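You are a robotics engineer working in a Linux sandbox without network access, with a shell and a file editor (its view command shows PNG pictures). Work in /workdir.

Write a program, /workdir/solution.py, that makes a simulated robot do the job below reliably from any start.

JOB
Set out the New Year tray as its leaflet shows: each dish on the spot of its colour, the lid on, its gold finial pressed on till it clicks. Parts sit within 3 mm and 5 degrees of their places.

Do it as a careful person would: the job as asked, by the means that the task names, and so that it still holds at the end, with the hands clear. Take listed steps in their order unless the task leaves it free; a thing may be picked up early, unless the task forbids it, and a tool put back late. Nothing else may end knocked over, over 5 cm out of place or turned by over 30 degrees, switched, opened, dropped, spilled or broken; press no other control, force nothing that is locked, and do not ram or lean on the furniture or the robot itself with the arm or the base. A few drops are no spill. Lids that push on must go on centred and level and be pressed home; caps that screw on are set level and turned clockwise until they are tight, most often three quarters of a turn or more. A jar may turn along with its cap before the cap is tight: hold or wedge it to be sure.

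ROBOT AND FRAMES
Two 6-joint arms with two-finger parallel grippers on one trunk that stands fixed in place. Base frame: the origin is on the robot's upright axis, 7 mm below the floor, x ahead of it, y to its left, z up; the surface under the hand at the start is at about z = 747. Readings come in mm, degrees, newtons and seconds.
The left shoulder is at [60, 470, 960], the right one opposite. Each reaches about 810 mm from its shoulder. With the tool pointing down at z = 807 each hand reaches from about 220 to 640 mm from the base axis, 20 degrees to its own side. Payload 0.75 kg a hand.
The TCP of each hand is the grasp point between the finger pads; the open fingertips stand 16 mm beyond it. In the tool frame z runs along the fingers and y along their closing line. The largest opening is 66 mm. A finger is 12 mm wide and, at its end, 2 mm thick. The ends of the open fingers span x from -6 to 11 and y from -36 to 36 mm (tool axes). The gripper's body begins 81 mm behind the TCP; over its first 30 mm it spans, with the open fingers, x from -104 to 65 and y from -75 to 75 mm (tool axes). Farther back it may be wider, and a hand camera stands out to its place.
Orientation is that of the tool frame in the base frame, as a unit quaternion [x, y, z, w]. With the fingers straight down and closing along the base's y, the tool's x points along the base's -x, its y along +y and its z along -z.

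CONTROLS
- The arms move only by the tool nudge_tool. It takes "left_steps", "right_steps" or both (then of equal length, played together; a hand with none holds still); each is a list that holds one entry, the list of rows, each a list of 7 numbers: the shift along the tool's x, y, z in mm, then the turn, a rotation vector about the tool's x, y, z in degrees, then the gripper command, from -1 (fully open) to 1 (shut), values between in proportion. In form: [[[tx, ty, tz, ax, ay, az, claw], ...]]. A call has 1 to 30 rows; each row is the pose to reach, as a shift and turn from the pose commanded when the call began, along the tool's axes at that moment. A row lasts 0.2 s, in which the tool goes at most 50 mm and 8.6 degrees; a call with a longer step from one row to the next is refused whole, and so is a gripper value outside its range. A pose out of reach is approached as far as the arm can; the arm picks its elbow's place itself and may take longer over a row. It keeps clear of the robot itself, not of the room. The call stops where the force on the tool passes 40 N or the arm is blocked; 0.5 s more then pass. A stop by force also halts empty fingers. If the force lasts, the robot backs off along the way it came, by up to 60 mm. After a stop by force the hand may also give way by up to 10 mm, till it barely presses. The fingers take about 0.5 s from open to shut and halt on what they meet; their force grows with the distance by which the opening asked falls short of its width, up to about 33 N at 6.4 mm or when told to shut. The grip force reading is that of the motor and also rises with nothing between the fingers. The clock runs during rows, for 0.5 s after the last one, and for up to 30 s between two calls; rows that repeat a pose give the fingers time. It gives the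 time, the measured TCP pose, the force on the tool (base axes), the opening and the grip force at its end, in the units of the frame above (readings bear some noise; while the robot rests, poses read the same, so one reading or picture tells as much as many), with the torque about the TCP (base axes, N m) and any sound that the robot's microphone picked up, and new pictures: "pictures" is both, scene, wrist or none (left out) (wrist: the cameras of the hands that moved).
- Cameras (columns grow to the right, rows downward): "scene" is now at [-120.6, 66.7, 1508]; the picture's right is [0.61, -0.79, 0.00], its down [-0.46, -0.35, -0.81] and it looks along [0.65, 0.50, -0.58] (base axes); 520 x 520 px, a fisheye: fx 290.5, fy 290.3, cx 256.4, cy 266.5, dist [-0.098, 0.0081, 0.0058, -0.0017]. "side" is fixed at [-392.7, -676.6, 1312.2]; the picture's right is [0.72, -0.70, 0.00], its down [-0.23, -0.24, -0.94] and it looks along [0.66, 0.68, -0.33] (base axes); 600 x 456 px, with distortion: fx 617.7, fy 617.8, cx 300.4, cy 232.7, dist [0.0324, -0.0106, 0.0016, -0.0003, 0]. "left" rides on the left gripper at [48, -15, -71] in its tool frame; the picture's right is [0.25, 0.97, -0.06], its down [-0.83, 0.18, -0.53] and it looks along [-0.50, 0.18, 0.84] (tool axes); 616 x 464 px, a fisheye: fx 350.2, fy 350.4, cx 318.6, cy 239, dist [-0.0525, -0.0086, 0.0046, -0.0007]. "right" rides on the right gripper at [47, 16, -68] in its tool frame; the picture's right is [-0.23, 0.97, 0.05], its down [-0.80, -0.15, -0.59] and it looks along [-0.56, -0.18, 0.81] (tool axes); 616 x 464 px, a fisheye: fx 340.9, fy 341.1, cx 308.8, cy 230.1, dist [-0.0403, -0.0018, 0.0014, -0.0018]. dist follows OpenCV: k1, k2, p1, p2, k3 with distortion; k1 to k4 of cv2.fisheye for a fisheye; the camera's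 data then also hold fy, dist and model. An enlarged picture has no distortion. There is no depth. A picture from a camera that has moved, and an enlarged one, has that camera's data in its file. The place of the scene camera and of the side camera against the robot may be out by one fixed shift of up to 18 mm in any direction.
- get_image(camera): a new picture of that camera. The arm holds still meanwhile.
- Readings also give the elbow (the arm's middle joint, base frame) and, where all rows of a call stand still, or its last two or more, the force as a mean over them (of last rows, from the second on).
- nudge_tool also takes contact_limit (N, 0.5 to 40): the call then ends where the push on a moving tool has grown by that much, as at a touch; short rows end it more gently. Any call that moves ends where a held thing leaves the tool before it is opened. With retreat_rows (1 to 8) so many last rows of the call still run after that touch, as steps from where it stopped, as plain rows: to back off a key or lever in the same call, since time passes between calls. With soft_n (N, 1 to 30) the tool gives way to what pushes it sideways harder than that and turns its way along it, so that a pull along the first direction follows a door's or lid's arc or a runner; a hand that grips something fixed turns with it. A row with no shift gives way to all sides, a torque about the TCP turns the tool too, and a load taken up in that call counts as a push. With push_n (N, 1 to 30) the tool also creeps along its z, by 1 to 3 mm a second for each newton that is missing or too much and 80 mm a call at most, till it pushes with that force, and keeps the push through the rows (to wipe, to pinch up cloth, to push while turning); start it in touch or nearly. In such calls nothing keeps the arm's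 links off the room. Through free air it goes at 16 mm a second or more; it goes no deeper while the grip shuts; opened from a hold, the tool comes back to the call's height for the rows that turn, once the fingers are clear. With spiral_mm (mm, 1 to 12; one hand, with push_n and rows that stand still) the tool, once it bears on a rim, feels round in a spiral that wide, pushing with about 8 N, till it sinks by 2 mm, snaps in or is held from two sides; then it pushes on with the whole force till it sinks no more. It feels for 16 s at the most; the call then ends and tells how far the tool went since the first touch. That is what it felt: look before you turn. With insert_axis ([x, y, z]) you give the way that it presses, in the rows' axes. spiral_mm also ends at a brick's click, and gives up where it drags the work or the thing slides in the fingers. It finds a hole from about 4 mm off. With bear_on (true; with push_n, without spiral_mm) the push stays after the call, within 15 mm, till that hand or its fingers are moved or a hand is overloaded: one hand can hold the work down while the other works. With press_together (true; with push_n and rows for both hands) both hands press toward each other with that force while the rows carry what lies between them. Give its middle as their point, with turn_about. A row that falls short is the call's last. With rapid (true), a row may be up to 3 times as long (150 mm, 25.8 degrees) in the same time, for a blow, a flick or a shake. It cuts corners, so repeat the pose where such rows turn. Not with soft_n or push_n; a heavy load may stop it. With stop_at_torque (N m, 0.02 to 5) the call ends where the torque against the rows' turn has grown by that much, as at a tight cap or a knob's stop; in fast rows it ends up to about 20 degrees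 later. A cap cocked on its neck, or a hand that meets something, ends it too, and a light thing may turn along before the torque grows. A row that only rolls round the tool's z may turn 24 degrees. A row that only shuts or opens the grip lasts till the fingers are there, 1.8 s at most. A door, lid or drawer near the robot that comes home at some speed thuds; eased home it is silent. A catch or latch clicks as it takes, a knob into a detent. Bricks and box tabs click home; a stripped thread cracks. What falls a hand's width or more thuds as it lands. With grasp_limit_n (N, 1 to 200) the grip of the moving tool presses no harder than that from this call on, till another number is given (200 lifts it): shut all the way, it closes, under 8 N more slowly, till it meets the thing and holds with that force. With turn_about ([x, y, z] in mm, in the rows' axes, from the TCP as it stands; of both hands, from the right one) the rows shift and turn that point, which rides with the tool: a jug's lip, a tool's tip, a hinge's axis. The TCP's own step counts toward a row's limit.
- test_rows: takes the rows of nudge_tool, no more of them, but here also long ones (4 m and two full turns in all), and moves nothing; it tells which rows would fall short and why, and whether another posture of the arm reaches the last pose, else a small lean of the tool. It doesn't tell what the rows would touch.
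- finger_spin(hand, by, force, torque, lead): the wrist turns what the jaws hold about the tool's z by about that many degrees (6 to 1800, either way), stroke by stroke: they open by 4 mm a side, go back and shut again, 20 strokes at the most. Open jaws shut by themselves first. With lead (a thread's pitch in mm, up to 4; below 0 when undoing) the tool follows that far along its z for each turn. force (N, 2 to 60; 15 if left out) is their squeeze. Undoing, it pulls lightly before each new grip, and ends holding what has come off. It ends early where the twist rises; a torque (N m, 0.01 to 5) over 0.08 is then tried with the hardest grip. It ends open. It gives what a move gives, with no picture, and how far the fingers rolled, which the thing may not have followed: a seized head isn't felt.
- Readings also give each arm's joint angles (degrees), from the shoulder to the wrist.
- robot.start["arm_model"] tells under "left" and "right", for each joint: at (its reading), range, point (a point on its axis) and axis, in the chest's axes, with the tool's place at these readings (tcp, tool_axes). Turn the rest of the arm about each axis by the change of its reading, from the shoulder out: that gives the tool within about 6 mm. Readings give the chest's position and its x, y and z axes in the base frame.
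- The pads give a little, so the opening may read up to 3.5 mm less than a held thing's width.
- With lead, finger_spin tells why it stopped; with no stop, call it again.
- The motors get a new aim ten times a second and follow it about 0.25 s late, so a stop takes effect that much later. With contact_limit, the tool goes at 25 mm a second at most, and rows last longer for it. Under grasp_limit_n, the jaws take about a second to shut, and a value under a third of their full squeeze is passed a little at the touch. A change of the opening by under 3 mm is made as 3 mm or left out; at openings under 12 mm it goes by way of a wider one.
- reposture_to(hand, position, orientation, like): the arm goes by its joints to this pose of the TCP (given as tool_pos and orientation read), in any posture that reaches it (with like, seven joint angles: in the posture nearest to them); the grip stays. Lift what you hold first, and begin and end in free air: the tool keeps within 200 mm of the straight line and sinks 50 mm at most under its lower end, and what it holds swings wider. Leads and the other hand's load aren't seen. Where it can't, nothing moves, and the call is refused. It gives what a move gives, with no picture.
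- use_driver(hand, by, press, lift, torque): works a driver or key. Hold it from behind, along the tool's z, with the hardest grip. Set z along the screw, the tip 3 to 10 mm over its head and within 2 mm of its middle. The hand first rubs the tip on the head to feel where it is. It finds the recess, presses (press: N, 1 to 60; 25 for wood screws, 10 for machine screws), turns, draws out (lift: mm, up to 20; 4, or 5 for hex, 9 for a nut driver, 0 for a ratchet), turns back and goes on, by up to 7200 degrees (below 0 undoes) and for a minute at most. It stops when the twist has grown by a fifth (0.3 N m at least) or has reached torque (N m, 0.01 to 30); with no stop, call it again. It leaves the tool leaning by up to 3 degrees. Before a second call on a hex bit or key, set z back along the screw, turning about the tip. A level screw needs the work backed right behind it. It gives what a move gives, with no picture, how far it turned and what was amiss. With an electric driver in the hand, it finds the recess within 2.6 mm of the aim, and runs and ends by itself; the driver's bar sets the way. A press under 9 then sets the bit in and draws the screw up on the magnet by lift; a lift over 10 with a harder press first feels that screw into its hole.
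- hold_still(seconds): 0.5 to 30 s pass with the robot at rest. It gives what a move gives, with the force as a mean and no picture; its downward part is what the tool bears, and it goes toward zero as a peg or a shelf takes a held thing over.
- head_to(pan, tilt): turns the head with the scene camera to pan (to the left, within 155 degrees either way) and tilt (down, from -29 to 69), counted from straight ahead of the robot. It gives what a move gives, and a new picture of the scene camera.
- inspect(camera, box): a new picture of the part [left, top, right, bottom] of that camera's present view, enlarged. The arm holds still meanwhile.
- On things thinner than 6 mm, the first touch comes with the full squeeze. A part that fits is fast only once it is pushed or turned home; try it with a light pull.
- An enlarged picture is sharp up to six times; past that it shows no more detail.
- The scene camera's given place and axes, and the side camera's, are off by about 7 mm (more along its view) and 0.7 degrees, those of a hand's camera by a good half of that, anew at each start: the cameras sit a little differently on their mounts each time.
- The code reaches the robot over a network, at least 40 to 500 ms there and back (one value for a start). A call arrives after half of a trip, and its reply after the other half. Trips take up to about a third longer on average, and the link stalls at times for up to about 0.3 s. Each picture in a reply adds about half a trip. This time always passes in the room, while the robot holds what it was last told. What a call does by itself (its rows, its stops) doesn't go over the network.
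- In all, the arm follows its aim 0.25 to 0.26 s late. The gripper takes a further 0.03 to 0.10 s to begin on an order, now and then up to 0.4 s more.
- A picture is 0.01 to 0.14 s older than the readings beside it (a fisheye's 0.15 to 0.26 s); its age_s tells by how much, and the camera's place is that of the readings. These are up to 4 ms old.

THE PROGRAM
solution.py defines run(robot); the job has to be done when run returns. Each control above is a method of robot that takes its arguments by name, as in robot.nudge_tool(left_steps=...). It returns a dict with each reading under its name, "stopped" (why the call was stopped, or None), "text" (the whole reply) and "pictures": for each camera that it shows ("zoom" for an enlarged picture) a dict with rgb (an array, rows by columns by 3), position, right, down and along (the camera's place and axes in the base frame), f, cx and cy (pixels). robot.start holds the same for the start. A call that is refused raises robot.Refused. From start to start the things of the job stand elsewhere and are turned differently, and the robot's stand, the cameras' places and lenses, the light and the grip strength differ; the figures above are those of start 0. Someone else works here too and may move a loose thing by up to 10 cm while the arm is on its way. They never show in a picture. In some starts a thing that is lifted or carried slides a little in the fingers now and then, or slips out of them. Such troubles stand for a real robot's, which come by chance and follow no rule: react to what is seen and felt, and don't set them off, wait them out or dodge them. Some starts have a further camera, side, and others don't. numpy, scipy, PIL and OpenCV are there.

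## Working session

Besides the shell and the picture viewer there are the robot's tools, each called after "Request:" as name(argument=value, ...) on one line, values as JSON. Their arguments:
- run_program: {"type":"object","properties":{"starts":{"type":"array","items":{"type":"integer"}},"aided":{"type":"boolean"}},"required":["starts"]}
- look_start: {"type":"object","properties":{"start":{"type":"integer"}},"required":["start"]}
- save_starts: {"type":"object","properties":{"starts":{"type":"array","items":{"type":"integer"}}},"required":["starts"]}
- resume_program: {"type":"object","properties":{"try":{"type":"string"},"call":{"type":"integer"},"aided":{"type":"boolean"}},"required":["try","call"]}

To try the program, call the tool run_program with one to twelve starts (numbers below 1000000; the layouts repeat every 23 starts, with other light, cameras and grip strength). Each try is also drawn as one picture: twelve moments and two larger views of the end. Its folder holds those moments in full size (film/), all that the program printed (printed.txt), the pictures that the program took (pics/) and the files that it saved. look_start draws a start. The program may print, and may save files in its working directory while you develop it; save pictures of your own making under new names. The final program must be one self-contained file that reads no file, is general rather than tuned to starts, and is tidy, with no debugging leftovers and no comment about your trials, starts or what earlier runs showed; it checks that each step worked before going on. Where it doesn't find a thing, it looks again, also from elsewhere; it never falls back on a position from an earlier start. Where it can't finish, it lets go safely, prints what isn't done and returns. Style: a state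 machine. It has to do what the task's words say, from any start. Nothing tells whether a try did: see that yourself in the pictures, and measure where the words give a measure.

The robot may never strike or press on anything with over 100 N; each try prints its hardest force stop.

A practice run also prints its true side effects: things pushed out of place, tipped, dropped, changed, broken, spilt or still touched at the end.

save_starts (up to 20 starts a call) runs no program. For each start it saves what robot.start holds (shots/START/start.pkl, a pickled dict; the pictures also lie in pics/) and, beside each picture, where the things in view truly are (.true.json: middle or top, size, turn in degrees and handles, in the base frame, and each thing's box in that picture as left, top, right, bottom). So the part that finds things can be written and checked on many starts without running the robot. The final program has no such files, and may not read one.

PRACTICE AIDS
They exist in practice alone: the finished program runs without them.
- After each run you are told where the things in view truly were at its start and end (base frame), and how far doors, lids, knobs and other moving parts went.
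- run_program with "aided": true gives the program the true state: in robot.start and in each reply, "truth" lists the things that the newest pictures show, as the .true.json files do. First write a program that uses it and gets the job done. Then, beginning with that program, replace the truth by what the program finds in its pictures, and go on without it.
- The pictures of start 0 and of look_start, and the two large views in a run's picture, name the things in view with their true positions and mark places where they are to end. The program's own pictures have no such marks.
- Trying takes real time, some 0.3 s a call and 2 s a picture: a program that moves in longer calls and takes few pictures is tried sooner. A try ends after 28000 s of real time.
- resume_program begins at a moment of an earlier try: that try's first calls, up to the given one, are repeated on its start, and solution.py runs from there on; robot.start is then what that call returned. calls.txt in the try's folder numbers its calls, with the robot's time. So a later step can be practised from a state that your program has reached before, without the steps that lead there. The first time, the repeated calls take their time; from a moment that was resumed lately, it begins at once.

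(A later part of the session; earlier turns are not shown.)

```bash
cd /workdir && cat src/h_job.py src/z_rec.py
```

```text
# ---------------------------------------------------------------- the job

MOST_MOVES, MOST_SETBACKS_IN_A_ROW = 60, 8
TRAVEL_HEIGHT, HOVER = 125.0, 50.0


class Job:
    """The state machine. Each state is a method that does one step and returns the next state."""

    def __init__(self, robot):
        self.robot, self.head = robot, Head(robot)
        self.hands = [Hand(robot, side) for side in ("left", "right")]
        self.table = None
        self.surveyed = self.clicked = False
        self.moves = self.setbacks = 0
        self.hand = self.part = self.grip = self.origin = self.anchor = self.target = None
        self.holding = self.placing = self.returning = False

    def run(self):
        state = self.prepare
        while state:
            try:
                state = state()
            except (Setback, self.robot.Refused) as trouble:
                print(f"Setback in {state.__name__}: {trouble}")
                self.setbacks += 1
                state = self.recover if self.setbacks <= MOST_SETBACKS_IN_A_ROW else self.give_up
            except Impasse as trouble:
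                print(f"Cannot go on: {trouble}")
                state = self.give_up

    # ---- looking round

    def prepare(self):
        """Find and measure the tray, then the board and the leaflet."""
        self.park()
        for aim in Head.AIMS:
            self.head.turn_to(aim)
            view = self.head.overview()
            rough = find_tray(view)
            if rough:
                break
        else:
            raise Impasse("the tray is not to be seen")
        tray = min(self.hands, key=lambda hand: norm(rough.frame[:3, 3] - hand.linkage.shoulder)).gauge(rough)
        seen = inv(rough.frame) @ view.camera
        view.camera = tray.frame @ pose(seen[:3, 3] * tray.scale / rough.scale, seen[:3, :3])
        self.head.correction = view.camera @ inv(camera_of(self.head.picture))
        table = Table(view, tray)
        table.find_board(view)
        self.park()
        for aim in Head.AIMS:
            self.head.turn_to(aim)
            table.read_leaflet(self.head.view(tray.frame[:3, 3] + grid((170, 380), (-330, 300), (0, 270))))
            if table.leaflet:
                self.table = table
                table.discover(view)
                self.surveyed = not table.missing()
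                return self.choose if self.surveyed else self.survey
        raise Impasse("the leaflet cannot be read")

    def survey(self):
        """See where everything is now, looking from elsewhere for what is missing."""
        self.park()
        for aim in Head.AIMS:
            self.head.turn_to(aim)
            view = self.head.overview()
            if self.table.confirm(view):
                self.table.discover(view)
                self.surveyed = True
                if not self.table.missing():
                    return self.choose
        if not self.surveyed:
            raise Setback("the tray is no longer to be seen")
        return self.search

    def search(self):
        """Look for the missing parts with the hand cameras."""
        for hand in self.hands:
            self.park(but=hand)
            toward = heading(self.table.tray.frame[:3, 3] - hand.linkage.shoulder)
            for azimuth in (toward - 40, toward - 10, min(toward + 30, 40)):
                stage = upright([*hand.linkage.shoulder[:2], self.table.level], azimuth)
                hand.travel(stage @ pose([430, 0, 190], DOWN), self.floor)
                self.table.discover(hand.look())
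                if not self.table.missing():
                    return self.choose
        return self.choose

    def choose(self):
        """Plan the next move, in the leaflet's order."""
        table, steps = self.table, self.table.open_steps()
        if not self.surveyed and (not steps or steps[0][0] == "lid"):
            return self.survey
        if not steps and self.clicked:
            return self.finish
        step = steps[0] if steps else ("finial", "")
        parts = [part for part in table.having(*step) if not (steps and table.in_place(part))]
        move = next_move(table, self.hands, parts, self.setbacks) if parts else None
        if move is None and not self.surveyed:
            return self.survey
        if move is None:
            raise Setback(f"the {' '.join(step[::-1]).strip()} " + ("cannot be taken" if parts else "is not to be seen"))
        self.moves += 1
        if self.moves > MOST_MOVES:
            raise Impasse("the parts do not stay in their places")
        self.hand, self.part, self.grip = move.hand, move.part, move.grip
        self.head_for(move.place)
        return self.approach

    # ---- moving one part

    def approach(self):
        """Hover over the part and find it with the hand camera."""
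        hand, part, planned = self.hand, self.part, self.part.frame
        self.park(but=hand)
        hand.opening = self.width + 14
        hand.travel(raised(part.frame, HOVER) @ self.grip, self.floor)
        view = self.find_part()
        if norm(part.hull() - part.at(planned).hull(), axis=1).max() > 9:
            self.surveyed = False
            return self.choose
        for other in self.table.besides(part, *self.table.tray_group()):
            if other.beside(moved(part.frame @ self.grip, FINGERTIP)) < 25:
                hand.sight(view, [other], self.table.besides(other))
        return self.grasp

    def grasp(self):
        """Straddle the part, shut the fingers and check that it is between them."""
        hand, part = self.hand, self.part
        room = room_for((part.frame @ self.grip)[None], self.width + 8, self.table.obstacles(part))[0]
        if room < 7:
            hand.opening = self.width + max(room + 4, 7)
        for _ in range(4):
            hand.settle(part.frame @ raised(self.grip, 19), 1.2)
            self.find_part()
            if apart(hand.tool, part.frame @ raised(self.grip, 19)) < 2.5:
                break
        else:
            raise Setback(f"the hand does not come to rest over the {part}")
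        self.surveyed = False
        hand.move(part.frame @ self.grip, 6)
        miss = hand.tool[:3, 3] - (part.frame @ self.grip)[:3, 3]
        if miss[2] > 1.5 or norm(miss[:2]) > 1.8:
            miss = hand.settle(part.frame @ self.grip, 1.0) * UP * 2.5
        if miss[2] > 4:
            raise Setback(f"the fingers do not get down on the {part}")
        hand.set_opening(0)
        if not self.has_hold():
            hand.set_opening(hand.gap + 6)
            raise Setback(f"the fingers did not close on the {part}")
        self.holding, self.returning, self.origin, hand.clicks = True, False, part.frame, 0
        self.grip = self.grip @ pose((inv(part.frame @ self.grip) @ hand.tool)[:3, 3] * [1, 0, 1])
        return self.lift

    def lift(self):
        """Raise the part a little and see how it hangs in the fingers."""
        self.hand.move(raised(self.hand.tool, 10), 4)
        self.check_hold(self.hand.look())
        return self.carry

    def carry(self):
        """Take the part, level, to above its goal, passing just over what stands in the way."""
        hand, part = self.hand, self.part
        part.frame = hand.tool @ inv(self.grip)
        others = self.table.besides(part)
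        way = route(hand, part, self.grip, raised(self.goal, 40))
        tops = [other.hull()[:, 2].max() for other in others if other.beside(way[:, :3, 3]).min() < part.radius + 15]
        way[:, 2, 3] = max([self.table.level + DISH_HEIGHT * part.scale, *tops]) + 11
        for _ in range(3):
            hand.move(way[0] @ self.grip, 12)
            if hand.tool[2, 3] > (way[0] @ self.grip)[2, 3] - 3:
                break
        hand.follow(hand.paced([hand.posture(frame @ self.grip) for frame in way], 22))
        self.watch()
        return self.lower

    def lower(self):
        """Bring the part down, lining it up above each edge that it has to pass."""
        hand, kind = self.hand, self.part.kind
        for _ in range(4):
            for height in self.gates():
                self.line_up(height)
            height = self.release_height()
            hand.move(raised(self.goal, height - 0.3) @ self.grip, 3, free=False)
            aside, high = self.watch()
            for _ in range(HANDLING[kind].pushes if self.placing else 0):
                if high < height + 0.8 or aside > 2.5 or (kind == "dish" and high > height + 4):
                    break
                hand.bear_down(3)
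                aside, high = self.watch()
            if self.placing and kind == "finial" and high < 6:
                return self.press
            if high < height + (2.5 if self.placing else 6):
                return self.release
            hand.move(raised(hand.tool, 10), 4)
        raise Setback(f"the {self.part} does not go down into its place")

    def press(self):
        """Press the finial on, harder and harder, till it clicks."""
        hand = self.hand
        for _ in range(20):
            if hand.clicks or hand.force[2] > 35:
                break
            hand.bear_down(3)
        self.clicked = bool(hand.clicks)
        return self.release

    def release(self):
        """Let go, draw back and check where the part stands."""
        hand, part, table = self.hand, self.part, self.table
        self.let_go()
        part.frame = self.goal
        view = hand.look()
        self.find_anchor(view)
        fit, seen = table.measure(view, part, spread(2.5, 2.5, 3, 2.5))
        if fit.match < 0.45:
            raise Setback(f"the {part} is not where it was put")
        part.frame, part.doubt = seen.frame, seen.doubt
        if self.placing and not table.in_place(part):
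            raise Setback(f"the {part} does not sit in its place")
        if self.placing and part.kind == "finial" and not self.clicked:
            raise Setback("the finial has not clicked")
        if self.returning:
            return self.survey
        if self.placing:
            self.setbacks = 0
        return self.choose

    # ---- trouble and the end

    def recover(self):
        """Put back what is still held, then look at everything again."""
        self.surveyed = False
        if self.holding and not self.has_hold():
            self.holding = False
            self.table.parts.remove(self.part)
        if self.holding and not self.returning:
            self.head_for(self.origin)
            self.returning = True
            return self.carry
        self.set_down()
        return self.survey if self.table else self.prepare

    def give_up(self):
        for step in (self.set_down, self.park):
            try:
                step()
            except (Setback, self.robot.Refused) as trouble:
                print(f"While clearing away: {trouble}")
        steps = (self.table.open_steps() if self.table else WANTED) or [("finial's click", "")]
        print("Not done:", ", ".join(" ".join(step[::-1]).strip() for step in steps))

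    def finish(self):
        self.park()
        print("Done: the dishes are on their spots, the lid is on and the finial has clicked.")

    # ---- helpers of the states

    @property
    def floor(self):
        return (self.table.level if self.table else TABLE_HEIGHT + 30) + TRAVEL_HEIGHT

    @property
    def width(self):
        return HANDLING[self.part.kind].width * self.part.scale

    @property
    def foot(self):
        """The points of the part that are lined up; how a round part is turned hardly matters."""
        return DISH_CORNERS if self.part.kind == "dish" else circle(0.3 * self.part.radius)

    @property
    def goal(self):
        return self.anchor.frame @ self.target if self.placing else self.target

    def head_for(self, place):
        """A place in the tray or on the lid moves with it; any other is fixed."""
        self.placing = self.table.in_place(self.part.at(place))
        self.anchor = self.table.having("lid")[0] if self.placing and self.part.kind == "finial" else self.table.tray
        self.target = inv(self.anchor.frame) @ place if self.placing else place

    def park(self, but=None):
        for hand in self.hands:
            if hand is not but:
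                hand.park(self.floor)

    def has_hold(self):
        return max(self.width - 4, 0.8) < self.hand.gap < self.width + 2.5

    def find_part(self):
        view, others = self.hand.look(), self.table.besides(self.part)
        if not any(self.hand.sight(view, [self.part], others, slack) for slack in ((0, 0, 0, 0), (10, 8, 6, 10), (40, 1, 0, 25))):
            raise Setback(f"the {self.part} is not where it was")
        return view

    def find_anchor(self, view):
        """Check the hand's pose against the tray or the lid, or against the parts round a free spot."""
        hand, table = self.hand, self.table
        if not self.placing:
            others = [other for other in table.besides(self.part, *table.tray_group()) if view.shows(other.hull()).mean() > 0.6]
            for other in sorted(others, key=lambda other: apart(other.frame, self.goal))[:2]:
                hand.sight(view, [other], table.besides(other))
            return
        group = table.tray_group(self.part) if self.anchor is table.tray else [self.anchor]
        if not any(hand.sight(view, group, table.besides(*group), slack) for slack in ((0, 0, 0, 0), (30, 0, 0, 5))):
            raise Setback(f"the {self.anchor} is not where it was")

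    def check_hold(self, view):
        if not self.has_hold():
            raise Setback(f"the {self.part} has slipped out")
        self.grip = self.hand.grip_on(view, self.part, self.grip)
        self.part.frame = self.hand.tool @ inv(self.grip)

    def watch(self):
        """See the held part and its goal in one picture. Tells how far aside and how high its foot is."""
        view, part = self.hand.look(), self.part
        self.check_hold(view)
        self.find_anchor(view)
        part.frame = self.hand.tool @ inv(self.grip)
        errors = part.outer(self.foot) - part.at(self.goal).outer(self.foot)
        return norm(errors[:, :2], axis=1).max(), errors[:, 2].mean()

    def gates(self):
        """Heights over the goal at which the part's foot is just above edges that it has to pass."""
        edges = {"cup": [DIVIDER_TOP - TRAY_FLOOR], "dish": [DISH_HEIGHT, RIM_TOP - TRAY_FLOOR, DIVIDER_TOP - TRAY_FLOOR],
                 "lid": [DISH_HEIGHT, RIM_TOP - TRAY_FLOOR], "finial": [STUD_TOP - FLANGE_TOP]}
        return self.part.scale * np.array(edges[self.part.kind] if self.placing else [DISH_HEIGHT]) + 3

    def line_up(self, height):
        """Bring the held part to so high over its goal, until the camera agrees."""
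        tolerance = 0.8 if self.placing and height < 25 else 1.8
        for attempt in range(4):
            foot = moved(inv(self.grip), self.part.scale * self.foot)
            self.hand.settle(raised(self.goal, height) @ self.grip, tolerance, foot)
            if self.watch()[0] < tolerance * (1.25 + 0.25 * attempt):
                return

    def release_height(self):
        """Between close neighbours the part is let go a little high, where the fingers have room to open."""
        heights = np.arange(0, 4.0)
        tools = np.array([raised(self.goal, height) @ self.grip for height in heights])
        room = room_for(tools, self.width + 2 * HANDLING[self.part.kind].release, self.table.besides(self.part))
        return heights[min((room < -0.7).sum(), len(heights) - 1)]

    def let_go(self):
        hand = self.hand
        hand.relax()
        hand.set_opening(hand.gap + 2 * HANDLING[self.part.kind].release)
        self.holding = False
        tool = hand.tool
        hand.move(raised(tool, 14), 4)
        hand.move(raised(tool, HOVER), 20)

    def set_down(self):
        """As a last resort, lower what is held onto whatever is under it, and let go."""
        if self.holding:
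            hand = self.hand
            for _ in range(30):
                before = hand.tool
                hand.move(raised(before, -5), 3, free=False)
                if hand.tool[2, 3] > before[2, 3] - 1:
                    break
            self.let_go()


def run(robot):
    Job(robot).run()


# ======== dev recorder
import pickle as _pk, os as _os
np.set_printoptions(precision=2, suppress=True, linewidth=200)
class _Rec:
    def __init__(s, robot):
        s._r = robot; s.start = robot.start; s.Refused = robot.Refused; s.n = 0; s.truth = robot.start.get('truth')
        s._f = open('log.pkl', 'wb'); s._put(('start', {}, robot.start))
    def _put(s, item): _pk.dump(item, s._f); s._f.flush()
    def mark(s, tag, **kw): s._put(('mark', dict(tag=tag, **kw), None))
    def __getattr__(s, name):
        fn = getattr(s._r, name)
        def call(**kw):
            s.n += 1
            try: r = fn(**kw)
            except s.Refused as e:
                s._put((name, kw, str(e))); print('REFUSED', name, e); raise
            s._put((name, kw, r))
            if r.get('truth'): s.truth = r['truth']
            for line in r['text'].split('\n'):
                if name not in ('inspect', 'get_image') and not line.startswith(('time_s', 'left_', 'right_', 'chest', 'head pan', 'left joints', 'right joints')): print('   [%d %s] %s' % (s.n, name, line[:260]))
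            return r
        return call
_run = run
def run(robot):
    global REC
    REC = _Rec(robot); _run(REC)

def _wrap(cls, name, after=None, before=None):
    fn = getattr(cls, name)
    def call(self, *a, **k):
        pre = before(self, *a, **k) if before else None
        r = fn(self, *a, **k)
        if after: after(self, r, pre, *a, **k)
        return r
    call.__name__ = name; setattr(cls, name, call)
_F = [None]; _f1 = lambda v: ' '.join('%.1f' % x for x in v)
def _fitlog(s, r, pre, parts, doubt, others=(), tries=120):
    _F[0] = r
    if s.focal < 500 and parts[0].kind != 'fingers':
        d = lambda P: [(p.kind, p.frame, p.scale, p.colour) for p in P]
        REC.mark('fit', camera=s.camera, parts=d(parts), others=d(others), doubt=doubt, tries=tries, fit=tuple(r), n=REC.n)
_wrap(View, 'fit', _fitlog)
_wrap(Hand, 'look', lambda s, r, pre: REC.mark('look', mount=s.mount, gap=s.gap, side=s.side, reading=s.reading, tool=s.tool, n=REC.n))
_wrap(Hand, 'sight', lambda s, r, pre, view, group, *a: print('     #%d sight %s %s m%.2f n%d sur [%s] moved [%s]' % (REC.n, group[0], 'ok' if r else 'FAIL', _F[0].match, _F[0].points, _f1(difference(squared_up(group[0].at(pre), _F[0].frame), pre)), _f1(difference(group[0].frame, pre)))), lambda s, view, group, *a: group[0].frame)
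_wrap(Hand, 'grip_on', lambda s, r, pre, view, part, grip: print('     #%d held m%.2f n%d change [%s] gap %.1f' % (REC.n, _F[0].match, _F[0].points, _f1(difference(inv(r) @ grip @ pose(FINGERTIP), pose(FINGERTIP))), s.gap)))
_wrap(Arm, 'settle', lambda s, r, pre, tool, *a: print('     #%d settle %d calls left %.1f [%s]' % (REC.n, REC.n - pre, r, _f1(difference(s.tool, tool)))), lambda s, *a: REC.n)
_wrap(Arm, 'follow', lambda s, r, pre, path, free=True: REC.mark('follow', side=s.side, before=pre, goal=path[-1], rows=len(path), joints=s.joints, command=s.linkage.joints(s.command), lags=s.lags.copy(), free=free, n=REC.n), lambda s, *a, **k: (s.joints, s.linkage.joints(s.command)))
_wrap(Arm, 'bear_down', lambda s, r, pre, n: print('     #%d bear F [%s] at [%s] %s' % (REC.n, _f1(s.force), _f1(s.reading[:3, 3]), s.reply.get('heard'))))
_wrap(Job, 'watch', lambda s, r, pre: print('     #%d OFF [%s]' % (REC.n, _f1(difference(s.part.frame, s.goal)))))
_wrap(Job, 'release', lambda s, r, pre: print('  => %s %s [%s] m%.2f' % (s.part, 'PLACED' if s.placing else 'parked', _f1(difference(inv(s.goal) @ s.part.frame, np.eye(4))), _F[0].match)))
_wrap(Job, 'choose', lambda s, r, pre: r.__name__ == 'approach' and print('  MOVE %s by %s from [%s] to [%s] placing %s lean %.0f site [%s]' % (s.part, s.hand.side, _f1(s.part.frame[:3, 3]), _f1(s.goal[:3, 3]), s.placing, 180 - tilt_of(s.grip), _f1(moved(s.grip, FINGERTIP)))))
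_wrap(Table, 'discover', lambda s, r, pre, v: print('     discover: was missing', dict(pre) if len(pre) < 5 else 'all', 'now', dict(s.missing()), [(str(p), _f1(p.frame[:3, 3]), round(tilt_of(p.frame))) for p in s.parts[11 - sum(pre.values()):]] if len(pre) < 5 else s.scale), lambda s, v: s.missing())
for _n in 'prepare survey search choose approach grasp lift carry lower press release recover give_up finish'.split():
    _wrap(Job, _n, None, lambda s, _n=_n: (REC.mark('state', name=_n, n=REC.n, part=str(s.part)), print('  #%d %s' % (REC.n, _n))))
```

```bash
cd /workdir && cat src/c_vision.py
```

```text
# ---------------------------------------------------------------- vision

DIRECTIONS = 12
BLUR, FAINTEST_EDGE = 0.5, 6.0
UNSEEN_CREDIT = 0.25
SEARCH_YAWS = {"dish": (0, 360, 10.0), "tray": (0, 45, 5.0), "leaflet": (-24, 25, 1.5), "board": (-24, 25, 0.8)}

# match is the share of the visible outline that lies on edges of the picture.
Fit = namedtuple("Fit", "frame information match points")


def camera_of(picture):
    axes = np.transpose([picture["right"], picture["down"], picture["along"]])
    return pose(picture["position"], Rotation.from_matrix(axes).as_matrix())


def pixels_of(picture, points):
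    """Where points, given in the camera's axes, appear in its picture."""
    x, y, z = np.moveaxis(points, -1, 0)
    zoom = 1 / np.maximum(z, 1e-6)
    if picture.get("model") == "fisheye":
        radius = np.hypot(x, y) + 1e-9
        angle = np.arctan2(radius, z)
        zoom = angle * np.polyval([*picture["dist"][::-1], 1], angle ** 2) / radius
    return np.stack([picture["cx"] + picture["f"] * zoom * x,
                     picture["cy"] + picture.get("fy", picture["f"]) * zoom * y], -1)


def sampled(image, pixels, method=cv2.INTER_LINEAR):
    return cv2.remap(image, np.float32(pixels), None, method, borderMode=cv2.BORDER_REPLICATE)


class View:
    """Pictures from one place, joined into a picture without distortion, and its edges."""

    def __init__(self, pictures, camera, focal, low, high):
        """low and high bound the view, as slopes to the right and down."""
        self.camera, self.focal, self.centre = camera, focal, -focal * np.asarray(low)
        self.size = np.int32(focal * np.subtract(high, low))
        pixels = np.stack(np.meshgrid(*map(np.arange, self.size)), -1)
        rays = np.dstack([(pixels - self.centre) / focal, np.ones(self.size[::-1])])
        total = weights = 0
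        for picture in pictures:
            source = pixels_of(picture, rays)
            border = np.minimum(source, np.array(picture["rgb"].shape[1::-1]) - 1 - source).min(-1)
            weight = np.float32(np.clip(border, 1e-4, 40))[..., None]
            total = total + weight * sampled(np.float32(picture["rgb"]), source, cv2.INTER_CUBIC)
            weights = weights + weight
        self.rgb = total / weights
        self.open = np.uint8(weights[..., 0] > 3)
        self.open[[0, -1]] = self.open[:, [0, -1]] = 0

    def pixels(self, points):
        points = moved(inv(self.camera), points)
        return self.centre + self.focal * points[..., :2] / np.maximum(points[..., 2:], 3)

    def blank(self, corners):
        """Leave out what a convex body covers."""
        outline = cv2.convexHull(np.int32(self.pixels(corners)))
        cv2.fillConvexPoly(self.open, outline, 0)
        cv2.polylines(self.open, [outline], True, 0, 7)

    def strike(self, part):
        """Leave out the edges that a part accounts for."""
        if part.kind == "leaflet":
            self.blank(part.outer(moved(PAGE, PAGE_CORNERS)))
        elif part.kind in ("tray", "lid"):
            outline = self.outline([part])
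            ends = [self.pixels(moved(part.frame, outline[:, :3] + way * outline[:, 3:])) for way in (-3, 3)]
            cv2.polylines(self.open, list(np.int32(np.stack(ends, 1) + 0.5)), False, 0, 3)
        else:
            self.blank(part.hull())

    def shows(self, points):
        column, row = np.clip(np.int32(self.pixels(points)), 0, self.size - 1).T
        return self.open[row, column] > 0

    def colours(self, points):
        return sampled(self.rgb, self.pixels(points)[None])[0]

    @cached_property
    def edges(self):
        """Edge points, and for each direction and pixel the number of the nearest one."""
        smooth = cv2.GaussianBlur(self.rgb, (0, 0), BLUR)
        dx, dy = (cv2.Scharr(smooth, -1, *order, scale=1 / 32) for order in ((1, 0), (0, 1)))
        xx, xy, yy = (np.einsum("ijk,ijk->ij", a, b) for a, b in ((dx, dx), (dx, dy), (dy, dy)))
        strength = np.sqrt((xx + yy + np.hypot(xx - yy, 2 * xy)) / 2)
        lit = (self.open > 0) & (strength > 0.05)
        row, column = np.nonzero(lit & (strength > max(FAINTEST_EDGE, 2.2 * np.median(strength[lit]))))
        angle = np.arctan2(*(cv2.GaussianBlur(m, (0, 0), 1.0)[row, column] for m in (2 * xy, xx - yy))) / 2
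        place, normal, top = np.c_[column, row], np.c_[np.cos(angle), np.sin(angle)], strength[row, column]
        ahead, behind = (map_coordinates(strength, (place + way * normal).T[::-1], order=1) for way in (1, -1))
        crest = (top > ahead) & (top >= behind)
        chains = np.zeros_like(self.open)
        chains[row[crest], column[crest]] = 1
        chains = cv2.connectedComponents(chains)[1]
        crest &= np.bincount(chains.ravel())[chains[row, column]] >= 7
        place = place + normal * ((ahead - behind) / np.maximum(2 * (2 * top - ahead - behind), 1e-6))[:, None]
        nearest = np.full((DIRECTIONS,) + self.open.shape, len(place), np.int32)
        for k in range(DIRECTIONS):
            chosen = np.flatnonzero(crest & (np.cos(2 * (angle - k * np.pi / DIRECTIONS)) > np.cos(np.radians(34))))
            if len(chosen):
                blank = np.ones_like(self.open)
                blank[row[chosen], column[chosen]] = 0
                labels = cv2.distanceTransformWithLabels(blank, cv2.DIST_L2, 3, labelType=cv2.DIST_LABEL_PIXEL)[1]
                nearest[k] = chosen[labels - 1]
        return np.float32(np.r_[place, [[-1e4, -1e4]]].T), nearest

    def compare(self, frames, outline):
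        """Lay an outline over the picture in many poses, given in the camera's axes."""
        (columns, rows), nearest = self.edges
        frames, outline = np.float32(frames), np.float32(outline)
        levers, tangents = (np.moveaxis(frames[:, :3, :3] @ outline[:, k:k + 3].T, 1, 0) for k in (0, 3))
        points = levers + frames[:, :3, 3].T[..., None]
        depth = np.maximum(points[2], 3)
        x, y = points[:2] / depth
        nx, ny = y * tangents[2] - tangents[1], tangents[0] - x * tangents[2]
        nx, ny = np.array([nx, ny]) / (np.sqrt(nx * nx + ny * ny) + 1e-9)
        u, v = float(self.centre[0]) + self.focal * x, float(self.centre[1]) + self.focal * y
        column, row = (np.int32(np.clip(w + 0.5, 0, size - 1)) for w, size in zip((u, v), self.size.tolist()))
        edge = nearest[np.int32(np.arctan2(ny, nx) * (DIRECTIONS / np.pi) + DIRECTIONS + 0.5) % DIRECTIONS, row, column]
        du, dv = columns[edge] - u, rows[edge] - v
        miss = du * nx + dv * ny
        square = miss ** 2 + np.maximum(abs(du * ny - dv * nx) - 1.5, 0) ** 2
        return self.open[row, column] > 0, square, miss, levers, (nx, ny, -nx * x - ny * y), self.focal / depth

    def credits(self, frames, outline, width):
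        """How well each point of the outline lies on an edge in each pose, and whether it is seen."""
        seen, square, *_ = self.compare(frames, outline)
        return np.where(seen, np.exp(-0.5 * np.minimum(square / width ** 2, 30)), UNSEEN_CREDIT), seen

    def scores(self, frames, outline, width):
        batches = np.array_split(frames, len(frames) * len(outline) // 50000 + 1)
        return np.concatenate([self.credits(batch, outline, width)[0].mean(1) for batch in batches])

    def pull(self, anchors, offsets, precision, outline, widths):
        """Draw poses toward the nearest edges, against a spring that holds them to their anchors."""
        for width in widths:
            seen, square, miss, levers, slope, zoom = self.compare(nudged(anchors, offsets), outline)
            slope = np.array(slope) * zoom
            jacobian = np.moveaxis(np.r_[slope, np.radians(np.cross(levers, slope, axis=0))], 0, 1)
            weights = seen / (1 + square / (2 * width) ** 2) ** 2 * (60 / len(outline) / width ** 2)
            weighted = np.float64(jacobian * weights[:, None])
            information = weighted @ np.float64(jacobian).transpose(0, 2, 1)
            offsets = offsets + solve(information + precision,
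                                      weighted @ np.float64(miss)[..., None] - precision @ offsets[..., None])[..., 0]
        return offsets, information

    def outline(self, parts, others=(), frame=None):
        """The visible edges of parts, in the frame of the first, if that were at the given pose."""
        if frame is not None:
            parts = [part.at(frame @ inv(parts[0].frame) @ part.frame) for part in parts]
        eye = self.camera[:3, 3]
        edges = np.vstack([part.edges(eye) for part in parts])
        for part in [*parts, *others]:
            edges = edges[~part.hides(edges[:, :3], eye)]
        return np.c_[moved(inv(parts[0].frame), edges[:, :3]), edges[:, 3:] @ parts[0].frame[:3, :3]]

    def fit(self, parts, doubt, others=(), tries=120):
        """Find the pose of the first part, with the rest riding on it, near where it is believed to be."""
        axes = np.kron(np.eye(2), self.camera[:3, :3])
        anchor, doubt = inv(self.camera) @ parts[0].frame, axes.T @ doubt @ axes
        precision, zoom = inv(doubt), self.focal / max(norm(anchor[:3, 3]), 60)

        def best(offsets, outline, width, count):
            strain = np.einsum("ki,ij,kj->k", offsets, precision, offsets)
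            return offsets[np.argsort(0.001 * strain - self.scores(nudged(anchor, offsets), outline, width))[:count]]

        def in_sight(offset):
            frame = self.camera @ nudged(anchor, offset)
            outline = self.outline(parts, others, frame)
            return outline[self.shows(moved(frame, outline[:, :3]))]

        outline = in_sight(np.zeros(6)) if tries <= 120 else self.outline(parts, others)
        if len(outline) < 12:
            return Fit(parts[0].frame, np.zeros((6, 6)), 0.0, 0)
        coarse = max(2.0, 1.5 * zoom)
        offsets = scatter(doubt, 12 * tries) * np.linspace(0, 2, 12 * tries)[:, None]
        offsets = best(offsets, thinned(outline, 60), 1.5 * coarse, tries)
        offsets = self.pull(anchor, offsets, precision, thinned(outline, 110), np.geomspace(coarse, 1.2, 8))[0]
        offsets = best(offsets, thinned(outline, 250), 1.2, 6)
        outline = in_sight(offsets[0])
        if len(outline) < 12:
            return Fit(parts[0].frame, np.zeros((6, 6)), 0.0, 0)
        shake = scatter(inv(precision + inv(spread(1.5, 2.5, 1.5, 1.5))), 24)
        offsets = self.pull(anchor, np.r_[offsets, offsets[0] + shake], precision, thinned(outline, 250), (2, 1.5, 1.2, 1, 0.8))[0]
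        offsets, information = self.pull(anchor, best(offsets, outline, 0.9, 1), precision, outline, (0.8, 0.7, 0.6))
        credits, seen = self.credits(nudged(anchor, offsets), outline, 1.0)
        return Fit(self.camera @ nudged(anchor, offsets[0]), axes @ information[0] @ axes.T,
                   credits[seen].sum() / max(seen.sum(), 20), seen.sum())

    def search(self, part, places, count, lean=0.0):
        """Rough poses of a part that stands at about one of the places, the likeliest first."""
        places = places[self.shows(places + part.height * UP)]
        if not len(places):
            return []
        eye, zoom = self.camera[:3, 3], self.focal / norm(places.mean(0) - self.camera[:3, 3])
        if part.kind in SEARCH_YAWS:
            frames = upright(places[:, None], np.arange(*SEARCH_YAWS[part.kind])).reshape(-1, 4, 4)
            outline = part.shape.creases * np.repeat([part.scale, 1], 3)
            outline = outline[outline[:, 2] > (0.99 * part.height if part.kind == "dish" else 0)]
        else:
            frames = upright(places, heading((places - eye).T))
            outline = self.outline([part.at(frames[norm(places - places.mean(0), axis=1).argmin()])])
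        leans = turn(lean * bearing(np.random.default_rng(0).uniform(0, 360, len(frames))))
        frames = inv(self.camera) @ frames @ pose(rotation=leans)
        for points, keep in ((14, 20000), (50, 1500)):
            frames = frames[np.argsort(-self.scores(frames, thinned(outline, points), 2.5 * zoom))[:keep]]
        axes = np.kron(np.eye(2), self.camera[:3, :3])
        offsets = self.pull(frames, np.zeros((len(frames), 6)), inv(axes.T @ spread(4, lean / 2, lean / 2, 6) @ axes),
                            thinned(outline, 50), zoom * np.array([2.5, 2, 1.5, 1.2, 1]))[0]
        frames = nudged(frames, offsets)
        frames = self.camera @ frames[np.argsort(-self.scores(frames, thinned(outline, 150), max(zoom, 1)))]
        found = []
        while len(frames) and len(found) < count:
            found.append(frames[0])
            frames = frames[apart(frames, frames[0]) > 12]
        return found


def joined(pictures, camera):
    """One view made of enlarged pictures."""
    slopes = np.vstack([(np.array([[0, 0], p["rgb"].shape[1::-1]]) - [p["cx"], p["cy"]]) / p["f"] for p in pictures])
    return View(pictures, camera, 1100.0, slopes.min(0), slopes.max(0))


def thinned(rows, count):
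    return rows[np.linspace(0, len(rows) - 1, min(count, len(rows))).astype(int)]




def scatter(doubt, count):
    """Random nudges with this covariance."""
    variances, axes = np.linalg.eigh(doubt)
    return np.random.default_rng(0).normal(size=(count, 6)) * np.sqrt(abs(variances)) @ axes.T
```

```bash
cd /workdir && cat src/e_table.py src/f_eyes.py
```

```text
# ---------------------------------------------------------------- the things on the table

WORK_ZONE = (200, 800), (-300, 810)
TABLE_HEIGHT = 752.0
COLOURS = {"green": (0.26, 0.51, 0.23), "white": (0.36, 0.33, 0.31),
           "blue": (0.18, 0.30, 0.52), "yellow": (0.54, 0.40, 0.06)}
WANTED = Counter({("lid", ""): 1, ("cup", ""): 1, **{("dish", colour): 2 for colour in COLOURS}, ("finial", ""): 1})


def colour_misfits(samples):
    """How far the samples' middle colour lies from each of the named colours."""
    colour = np.median(samples, 0)
    return norm(colour / (colour.sum() + 1e-6) - np.array(list(COLOURS.values())), axis=1)


def shared_out(misfits, times):
    """Names for patches of colour, each name used so many times."""
    return [list(COLOURS)[k // times] for k in linear_sum_assignment(np.repeat(misfits, times, 1))[1]]


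def colour_of(view, part):
    """The colour of a dish's inner walls. Other parts need no colour to tell them apart."""
    if part.kind != "dish":
        return ""
    walls = part.outer(np.vstack([loop_edges(inset(DISH_CORNERS, WALL) + z * UP)[:, :3] for z in (24, 27, 30)]))
    walls = walls[view.shows(walls) & ~part.hides(walls, view.camera[:3, 3])]
    if not len(walls):
        return "unseen"
    misfits = colour_misfits(view.colours(walls))
    return list(COLOURS)[misfits.argmin()] if misfits.min() < 0.2 else "other"


def disc(radius):
    points = grid(*[np.linspace(-radius, radius, 11)] * 2)
    return points[norm(points, axis=1) <= radius]


def zone_places(height, spacing):
    return grid(*[np.arange(low, high, spacing) for low, high in WORK_ZONE], [height])


def find_tray(view):
    """The empty tray, its scale chosen so that it stands at about the height of the table."""
    eye, found = view.camera[:3, 3], []
    for scale in (0.9, 0.95, 1.0, 1.05, 1.1):
        tray = Part("tray", np.eye(4), scale)
        for frame in view.search(tray, zone_places(TABLE_HEIGHT, 6), 1):
            ray = np.r_[unit(frame[:3, 3] - eye), 0, 0, 0]
            found.append((view.fit([tray.at(frame)], spread(3, 3, 1, 3) + 30 ** 2 * np.outer(ray, ray)), tray))
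    fit, tray = max(found, key=lambda pair: pair[0].match)
    if fit.match < 0.55:
        return None
    ratio = (TABLE_HEIGHT - eye[2]) / (fit.frame[2, 3] - eye[2])
    return replace(tray, frame=pose(eye + ratio * (fit.frame[:3, 3] - eye), fit.frame[:3, :3]), scale=ratio * tray.scale)


class Table:
    """The tray, the board, the leaflet and the loose parts, as they were last seen."""

    def __init__(self, view, tray):
        self.tray, self.scale, self.level, self.parts = tray, tray.scale, tray.frame[2, 3], []
        patch = np.pad(disc(0.6 * SPOT_RADIUS), ((0, 0), (0, 1))) + TRAY_FLOOR * UP
        self.spots = shared_out([colour_misfits(view.colours(tray.outer(patch + SPOT_CIRCLE * bearing(45 * k))))
                                 for k in range(8)], 2)
        self.board = self.leaflet = self.order = None

    def find_fixture(self, view, kind, offsets, doubt):
        """The board or the leaflet, at about one of these offsets from the tray."""
        model = Part(kind, np.eye(4), 1.0)
        fits = [view.fit([model.at(frame)], doubt) for frame in view.search(model, self.tray.frame[:3, 3] + offsets, 4)]
        fit = max(fits, key=lambda fit: fit.match, default=None)
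        return model.at(fit.frame) if fit and fit.match > 0.35 else None

    def find_board(self, view):
        offsets = grid(np.arange(-120, 120, 5), np.arange(-270, 270, 5), [-BOARD_THICKNESS])
        self.board = self.find_fixture(view, "board", offsets, spread(8, 6, 0.6, 1.5))

    def read_leaflet(self, view):
        """Find the leaflet behind the tray, and read the order of the dishes from its steps 3 to 6."""
        offsets = grid(np.arange(110, 330, 6), np.arange(-200, 200, 6), [-5])
        self.leaflet = self.find_fixture(view, "leaflet", offsets, spread(10, 6, 1.5, 2))
        if self.leaflet:
            page, patch, misfits = self.leaflet.frame @ PAGE, np.pad(disc(8), ((0, 0), (1, 0))), []
            paper = np.median(view.colours(moved(page, patch + [0, -100, PAGE_ROWS[0] + 15])), 0)
            for step in range(2, 6):
                icon = patch + [0, PAGE_COLUMNS[step % 5 + 1] + 14, PAGE_ROWS[step // 5] - 13]
                misfits.append(colour_misfits(view.colours(moved(page, icon)) / paper))
            dishes = [("dish", colour) for colour in shared_out(np.square(misfits), 1)]
            self.order = [("cup", ""), *dishes, ("lid", ""), ("finial", "")]

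    def having(self, kind, colour=""):
        return [part for part in self.parts if (part.kind, part.colour) == (kind, colour)]

    def besides(self, *parts):
        return [other for other in (self.tray, *self.parts) if other not in parts]

    def obstacles(self, part):
        return [*filter(None, (self.board, self.leaflet)), *self.besides(part)]

    def missing(self):
        return WANTED - Counter((part.kind, part.colour) for part in self.parts)

    def places(self, part):
        """The poses in which a part would be in its place."""
        floor = raised(self.tray.frame, TRAY_FLOOR * self.scale)
        if part.kind == "dish":
            return [floor @ upright(SLOT_CIRCLE * self.scale * bearing(45 * k), 45 * k)
                    for k, colour in enumerate(self.spots) if colour == part.colour]
        if part.kind == "finial":
            return [raised(lid.frame, FLANGE_TOP * self.scale) for lid in self.having("lid") if self.in_place(lid)]
        return [floor]

    def sits_at(self, part, place):
        offset = inv(place) @ part.frame
        return (norm(offset[:2, 3]) < 4 and abs(offset[2, 3]) < 2.5 and tilt_of(offset) < 4
                and (part.kind != "dish" or abs(yaw_of(offset)) < 6))

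    def in_place(self, part):
        return any(self.sits_at(part, place) for place in self.places(part))

    def free_places(self, part):
        return [place for place in self.places(part)
                if not any(self.sits_at(twin, place) for twin in self.having(part.kind, part.colour) if twin is not part)]

    def tray_group(self, *without):
        return [self.tray] + [part for part in self.parts if part not in without and self.in_place(part)]

    def open_steps(self):
        return [step for step in self.order or WANTED if sum(map(self.in_place, self.having(*step))) < WANTED[step]]

    def footing(self, part):
        """The part's pose if it stood flat on what is under its middle."""
        height = self.level
        if apart(part.frame, self.tray.frame) < (6 if part.kind == "lid" else 95 * self.scale):
            height += TRAY_FLOOR * self.scale
        elif self.board and self.board.beside(part.frame[:3, 3]) > 0.6 * part.radius:
            height -= BOARD_THICKNESS
        for lid in self.having("lid"):
            if part.kind != "lid" and apart(part.frame, lid.frame) < lid.radius and part.frame[2, 3] > lid.frame[2, 3] + 25:
                height = lid.frame[2, 3] + self.scale * (FLANGE_TOP if apart(part.frame, lid.frame) < 18 else LID_TOP)
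        return upright([*part.frame[:2, 3], height], yaw_of(part.frame))

    def measure(self, view, part, doubt, tries=120):
        """Fit a part near its pose; it counts as standing flat unless a free pose fits clearly better."""
        others = self.besides(part)
        free = view.fit([part], doubt, others, tries)
        frame, ray = free.frame, part.at(free.frame).outer(part.shape.height * UP) - view.camera[:3, 3]
        for _ in range(2):
            rise = self.footing(part.at(frame))[2, 3] - frame[2, 3]
            frame = pose(ray * rise / min(ray[2], -20)) @ frame
        flat = view.fit([part.at(self.footing(part.at(frame)))], spread(2, 0.5, 0.4, 2), others, 20)
        footing = self.footing(part.at(flat.frame))
        level = abs(flat.frame[2, 3] - footing[2, 3]) + part.radius * np.radians(tilt_of(flat.frame)) < 3.5
        if level and flat.match > (0.85 if tilt_of(free.frame) < 5 else 0.95) * free.match:
            return flat, replace(part, frame=footing, doubt=spread(2, 0.3, 0, 1.5))
        return free, replace(part, frame=free.frame, doubt=spread(2, 2, 1.5, 1.5) + 16 * inv(free.information + 16 * inv(doubt)))

    def confirm(self, view):
        """Follow the tray and the known parts; forget those that are no longer where they were."""
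        group = self.tray_group()
        for doubt, tries in ((spread(3, 1, 0.3, 2), 120), (spread(40, 1, 0.3, 6), 3000)):
            fit = view.fit(group, doubt, self.besides(*group), tries)
            if fit.match > 0.5:
                break
        else:
            return False
        shift(group, upright([*fit.frame[:2, 3], self.level], yaw_of(fit.frame)))
        view.camera = self.tray.frame @ inv(fit.frame) @ view.camera
        covered = any(part.kind == "lid" for part in group)
        for part in list(self.parts):
            if covered and part in group and part.kind in ("cup", "dish"):
                continue
            fit, seen = self.measure(view, part, part.doubt + spread(2, 1, 3, 2), 40)
            if fit.match < 0.55 or colour_of(view, seen) != part.colour:
                self.parts.remove(part)
            elif part not in group or not self.in_place(seen):
                part.frame, part.doubt = seen.frame, seen.doubt
        return True

    def discover(self, view):
        """Look for the missing parts, upright or tilted; the plainest are taken first."""
        for part in filter(None, (self.leaflet, *self.besides())):
            view.strike(part)
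        for least, leans in ((0.74, [0]), (0.6, [0, 16])):
            for kind in ("lid", "cup", "dish", "finial"):
                count = sum(number for (wanted, _), number in self.missing().items() if wanted == kind)
                if count:
                    self.discover_kind(view, Part(kind, np.eye(4), self.scale), count, leans, least)

    def discover_kind(self, view, model, count, leans, least):
        found = [self.measure(view, model.at(frame), spread(3, 1, 1, 4) + lean * spread(1.5, 2, 2, 2), 30 + 20 * lean)
                 for lean in leans for frame in view.search(model, zone_places(self.level, 5), 2 * count + 3, lean)]
        for fit, part in sorted(found, key=lambda pair: -pair[0].match):
            outline = view.outline([part])
            part.colour = colour_of(view, part)
            fresh = view.shows(moved(part.frame, outline[:, :3])).mean() > 0.5
            if fit.match > least and fresh and self.missing()[part.kind, part.colour]:
                self.parts.append(part)
                view.strike(part)

    def free_spots(self, part):
        """Places on the board where the part could be put down, however it is turned."""
        spots = zone_places(self.level, 10)
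        spots = spots[self.board.beside(spots) < -0.8 * part.radius] if self.board else spots[:0]
        room = np.min([other.beside(spots) for other in (self.leaflet, *self.besides(part))], 0) - part.radius
        return spots[room > 4], room[room > 4]


def shift(group, frame):
    """Give the first part of a group a new pose; the rest ride along."""
    change = frame @ inv(group[0].frame)
    for part in group:
        part.frame = change @ part.frame


# ---------------------------------------------------------------- cameras

DOWN = turn([0, 180, 0])


class Head:
    """The head camera. Its place is corrected once the hand has measured the tray."""

    AIMS = ((10, 50), (28, 42), (-6, 58))

    def __init__(self, robot):
        self.robot, self.aim, self.picture, self.correction = robot, None, None, np.eye(4)

    def turn_to(self, aim):
        if aim != self.aim:
            self.aim, self.picture = aim, self.robot.head_to(pan=aim[0], tilt=aim[1])["pictures"]["scene"]

    def view(self, *regions):
        """Enlarged pictures of regions, each given by points, as one view."""
        camera, pictures = self.correction @ camera_of(self.picture), []
        for points in regions:
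            pixels = pixels_of(self.picture, moved(inv(camera), points))
            pixels = np.clip(pixels, 0, np.subtract(self.picture["rgb"].shape[1::-1], 1))
            box = [*map(int, pixels.min(0)), *map(int, pixels.max(0))]
            pictures.append(self.robot.inspect(camera="scene", box=box)["pictures"]["zoom"])
        return joined(pictures, camera)

    def overview(self):
        (near, far), (right, left) = WORK_ZONE
        middle, breaks = (near + far) / 2, np.linspace(right, left, 4)
        return self.view(*[grid(ahead, (low - 15, high + 15), [TABLE_HEIGHT + 13])
                           for ahead in ((near, middle + 20), (middle - 20, far)) for low, high in zip(breaks, breaks[1:])])


class Hand(Arm):
    """An arm with its camera, whose mounting is measured against the fingertips that it sees."""

    def __init__(self, robot, side):
        super().__init__(robot, side)
        picture = robot.start["pictures"][side]
        self.bracket = inv(self.reading) @ camera_of(picture)
        axes = leverage(self.bracket, np.eye(4)) @ np.kron(np.eye(2), self.bracket[:3, :3])
        fingers = Part("fingers", np.eye(4), 1.0, shape=finger_shape(self.gap))
        fit = hand_view(picture, self.bracket).fit([fingers], axes @ spread(2.5, 4.5, 0.25, 0.25) @ axes.T, tries=200)
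        self.mount = inv(fit.frame) @ self.bracket if fit.match > 0.7 else self.bracket

    def look(self):
        picture = self.robot.get_image(camera=self.side)["pictures"][self.side]
        self.reading = camera_of(picture) @ inv(self.bracket)
        view = hand_view(picture, self.mount)
        for piece in finger_pieces(self.gap):
            view.blank(piece)
        view.camera = self.tool @ self.mount
        return view

    def sight(self, view, group, others, slack=(0, 0, 0, 0)):
        """Find a group of parts, and share what is amiss out between their pose and the tool's."""
        part, joints, tool = group[0], self.joints, self.tool
        lever = leverage(tool, part.frame)
        own = lever @ self.deviation.doubt(joints) @ lever.T
        reach = own + part.doubt + spread(1.5, 1.5, 0.5, 1) + spread(*slack)
        fit = view.fit(group, reach, others, int(np.clip(4 * np.trace(reach[:3, :3]), 120, 4000)))
        if fit.match < (0.5 if len(group) == 1 else 0.38) or fit.points < 25 or colour_of(view, part.at(fit.frame)) != part.colour:
            return False
        surprise, noise = difference(squared_up(part, fit.frame), part.frame), 16 * inv(fit.information + 0.01 * np.eye(6))
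        doubt = part.doubt
        if surprise @ solve(own + doubt + noise, surprise) > 30:
            displaced = surprise * ([1, 1, 0, 0, 0, 1] if part.kind == "tray" else 1)
            doubt = doubt + np.diag(4 * displaced ** 2)
        gain, back = doubt @ inv(own + doubt + noise), inv(lever)
        self.deviation.learn(joints, self.deviation.at(joints) - back @ surprise, back @ (doubt + noise) @ back.T)
        shift(group, nudged(part.frame, gain @ surprise))
        part.doubt = doubt - gain @ doubt + spread(0.3, 0, 0, 0.15)
        view.camera = self.tool @ self.mount
        return True

    def grip_on(self, view, part, grip):
        """The tool's pose in the frame of the part that it holds, as the camera sees it."""
        tool = self.tool
        part = part.at(tool @ inv(grip))
        axes = leverage(tool @ pose(FINGERTIP - 5 * UP), part.frame) @ np.kron(np.eye(2), tool[:3, :3])
        play = axes @ np.diag(np.square([1.0, 0.3, 0.8, 1.0, 1.5, 1.5])) @ axes.T
        for looseness, tries in ((2, 150), (6, 900)):
            fit = view.fit([part], looseness ** 2 * play, tries=tries)
            if fit.match > 0.6:
                break
        if fit.match < 0.45:
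            raise Setback(f"the {part} is not to be seen in the fingers")
        surprise, noise = difference(squared_up(part, fit.frame), part.frame), 16 * inv(fit.information + 0.01 * np.eye(6))
        play = play * max(1, surprise @ solve(play + noise, surprise) / 3)
        return inv(nudged(part.frame, play @ solve(play + noise, surprise))) @ tool

    def gauge(self, tray):
        """Look at the tray from near and far, which tells its true size and how the arm deviates."""
        offset = (tray.frame[:3, 3] - self.linkage.shoulder) * [1, 1, 0]
        stage, distance = upright(tray.frame[:3, 3], heading(offset)), norm(offset)
        looks = []
        for back, side, height, yaw in ((max(90, distance - 470), 0, 220, 0), (max(10, distance - 560), 0, 100, 0),
                                        (70, 70, 150, -60), (70, -70, 150, 60)):
            self.travel(stage @ upright([-back, side, height], yaw) @ pose(rotation=DOWN), tray.frame[2, 3] + 100)
            view = self.look()
            lever = leverage(self.tool, tray.frame)
            fit = view.fit([tray], spread(12, 8, 1, 2) + lever @ spread(5, 5, 3, 3) @ lever.T, tries=800)
            if fit.match > 0.55:
                looks.append((self.reading, self.joints, inv(fit.frame) @ view.camera))
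        if len(looks) < 2:
            raise Setback("the hand camera does not find the tray")

        def errors(x, y, z, yaw, percent):
            """How the arm deviated at each look, if the tray stood there and were so much larger."""
            cameras = [upright([x, y, z], yaw) @ pose(seen[:3, 3] * (1 + percent / 100), seen[:3, :3]) for *_, seen in looks]
            return np.concatenate([difference(camera @ inv(self.mount), look[0]) for camera, look in zip(cameras, looks)])

        noise, guess = spread(0.4, 0.6, 0.2, 0.1), np.r_[tray.frame[:3, 3], yaw_of(tray.frame), 0]
        slopes = np.transpose([errors(*guess + step) - errors(*guess) for step in np.eye(5)])
        weighted = slopes.T @ inv(self.deviation.covariance([(joints, self.deviation.causes(joints), None, noise)
                                                             for _, joints, _ in looks]))
        found = guess - solve(weighted @ slopes + np.diag(np.array([15, 15, 8, 1, 2]) ** -2.0), weighted @ errors(*guess))
        for (_, joints, _), error in zip(looks, errors(*found).reshape(-1, 6)):
            self.deviation.learn(joints, error, noise)
        return Part("tray", upright(found[:3], found[3]), tray.scale * (1 + found[4] / 100), doubt=spread(0.5, 0, 0, 0.3))


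def hand_view(picture, camera):
    return View([picture], camera, 330.0, (-1.25, -0.85), (1.25, 0.8))


def squared_up(part, frame):
    """A round part shows no turn about its axis, so it keeps the one that it had."""
    if part.kind in ("tray", "dish"):
        return frame
    return frame @ upright([0, 0, 0], yaw_of(inv(frame) @ part.frame))
```

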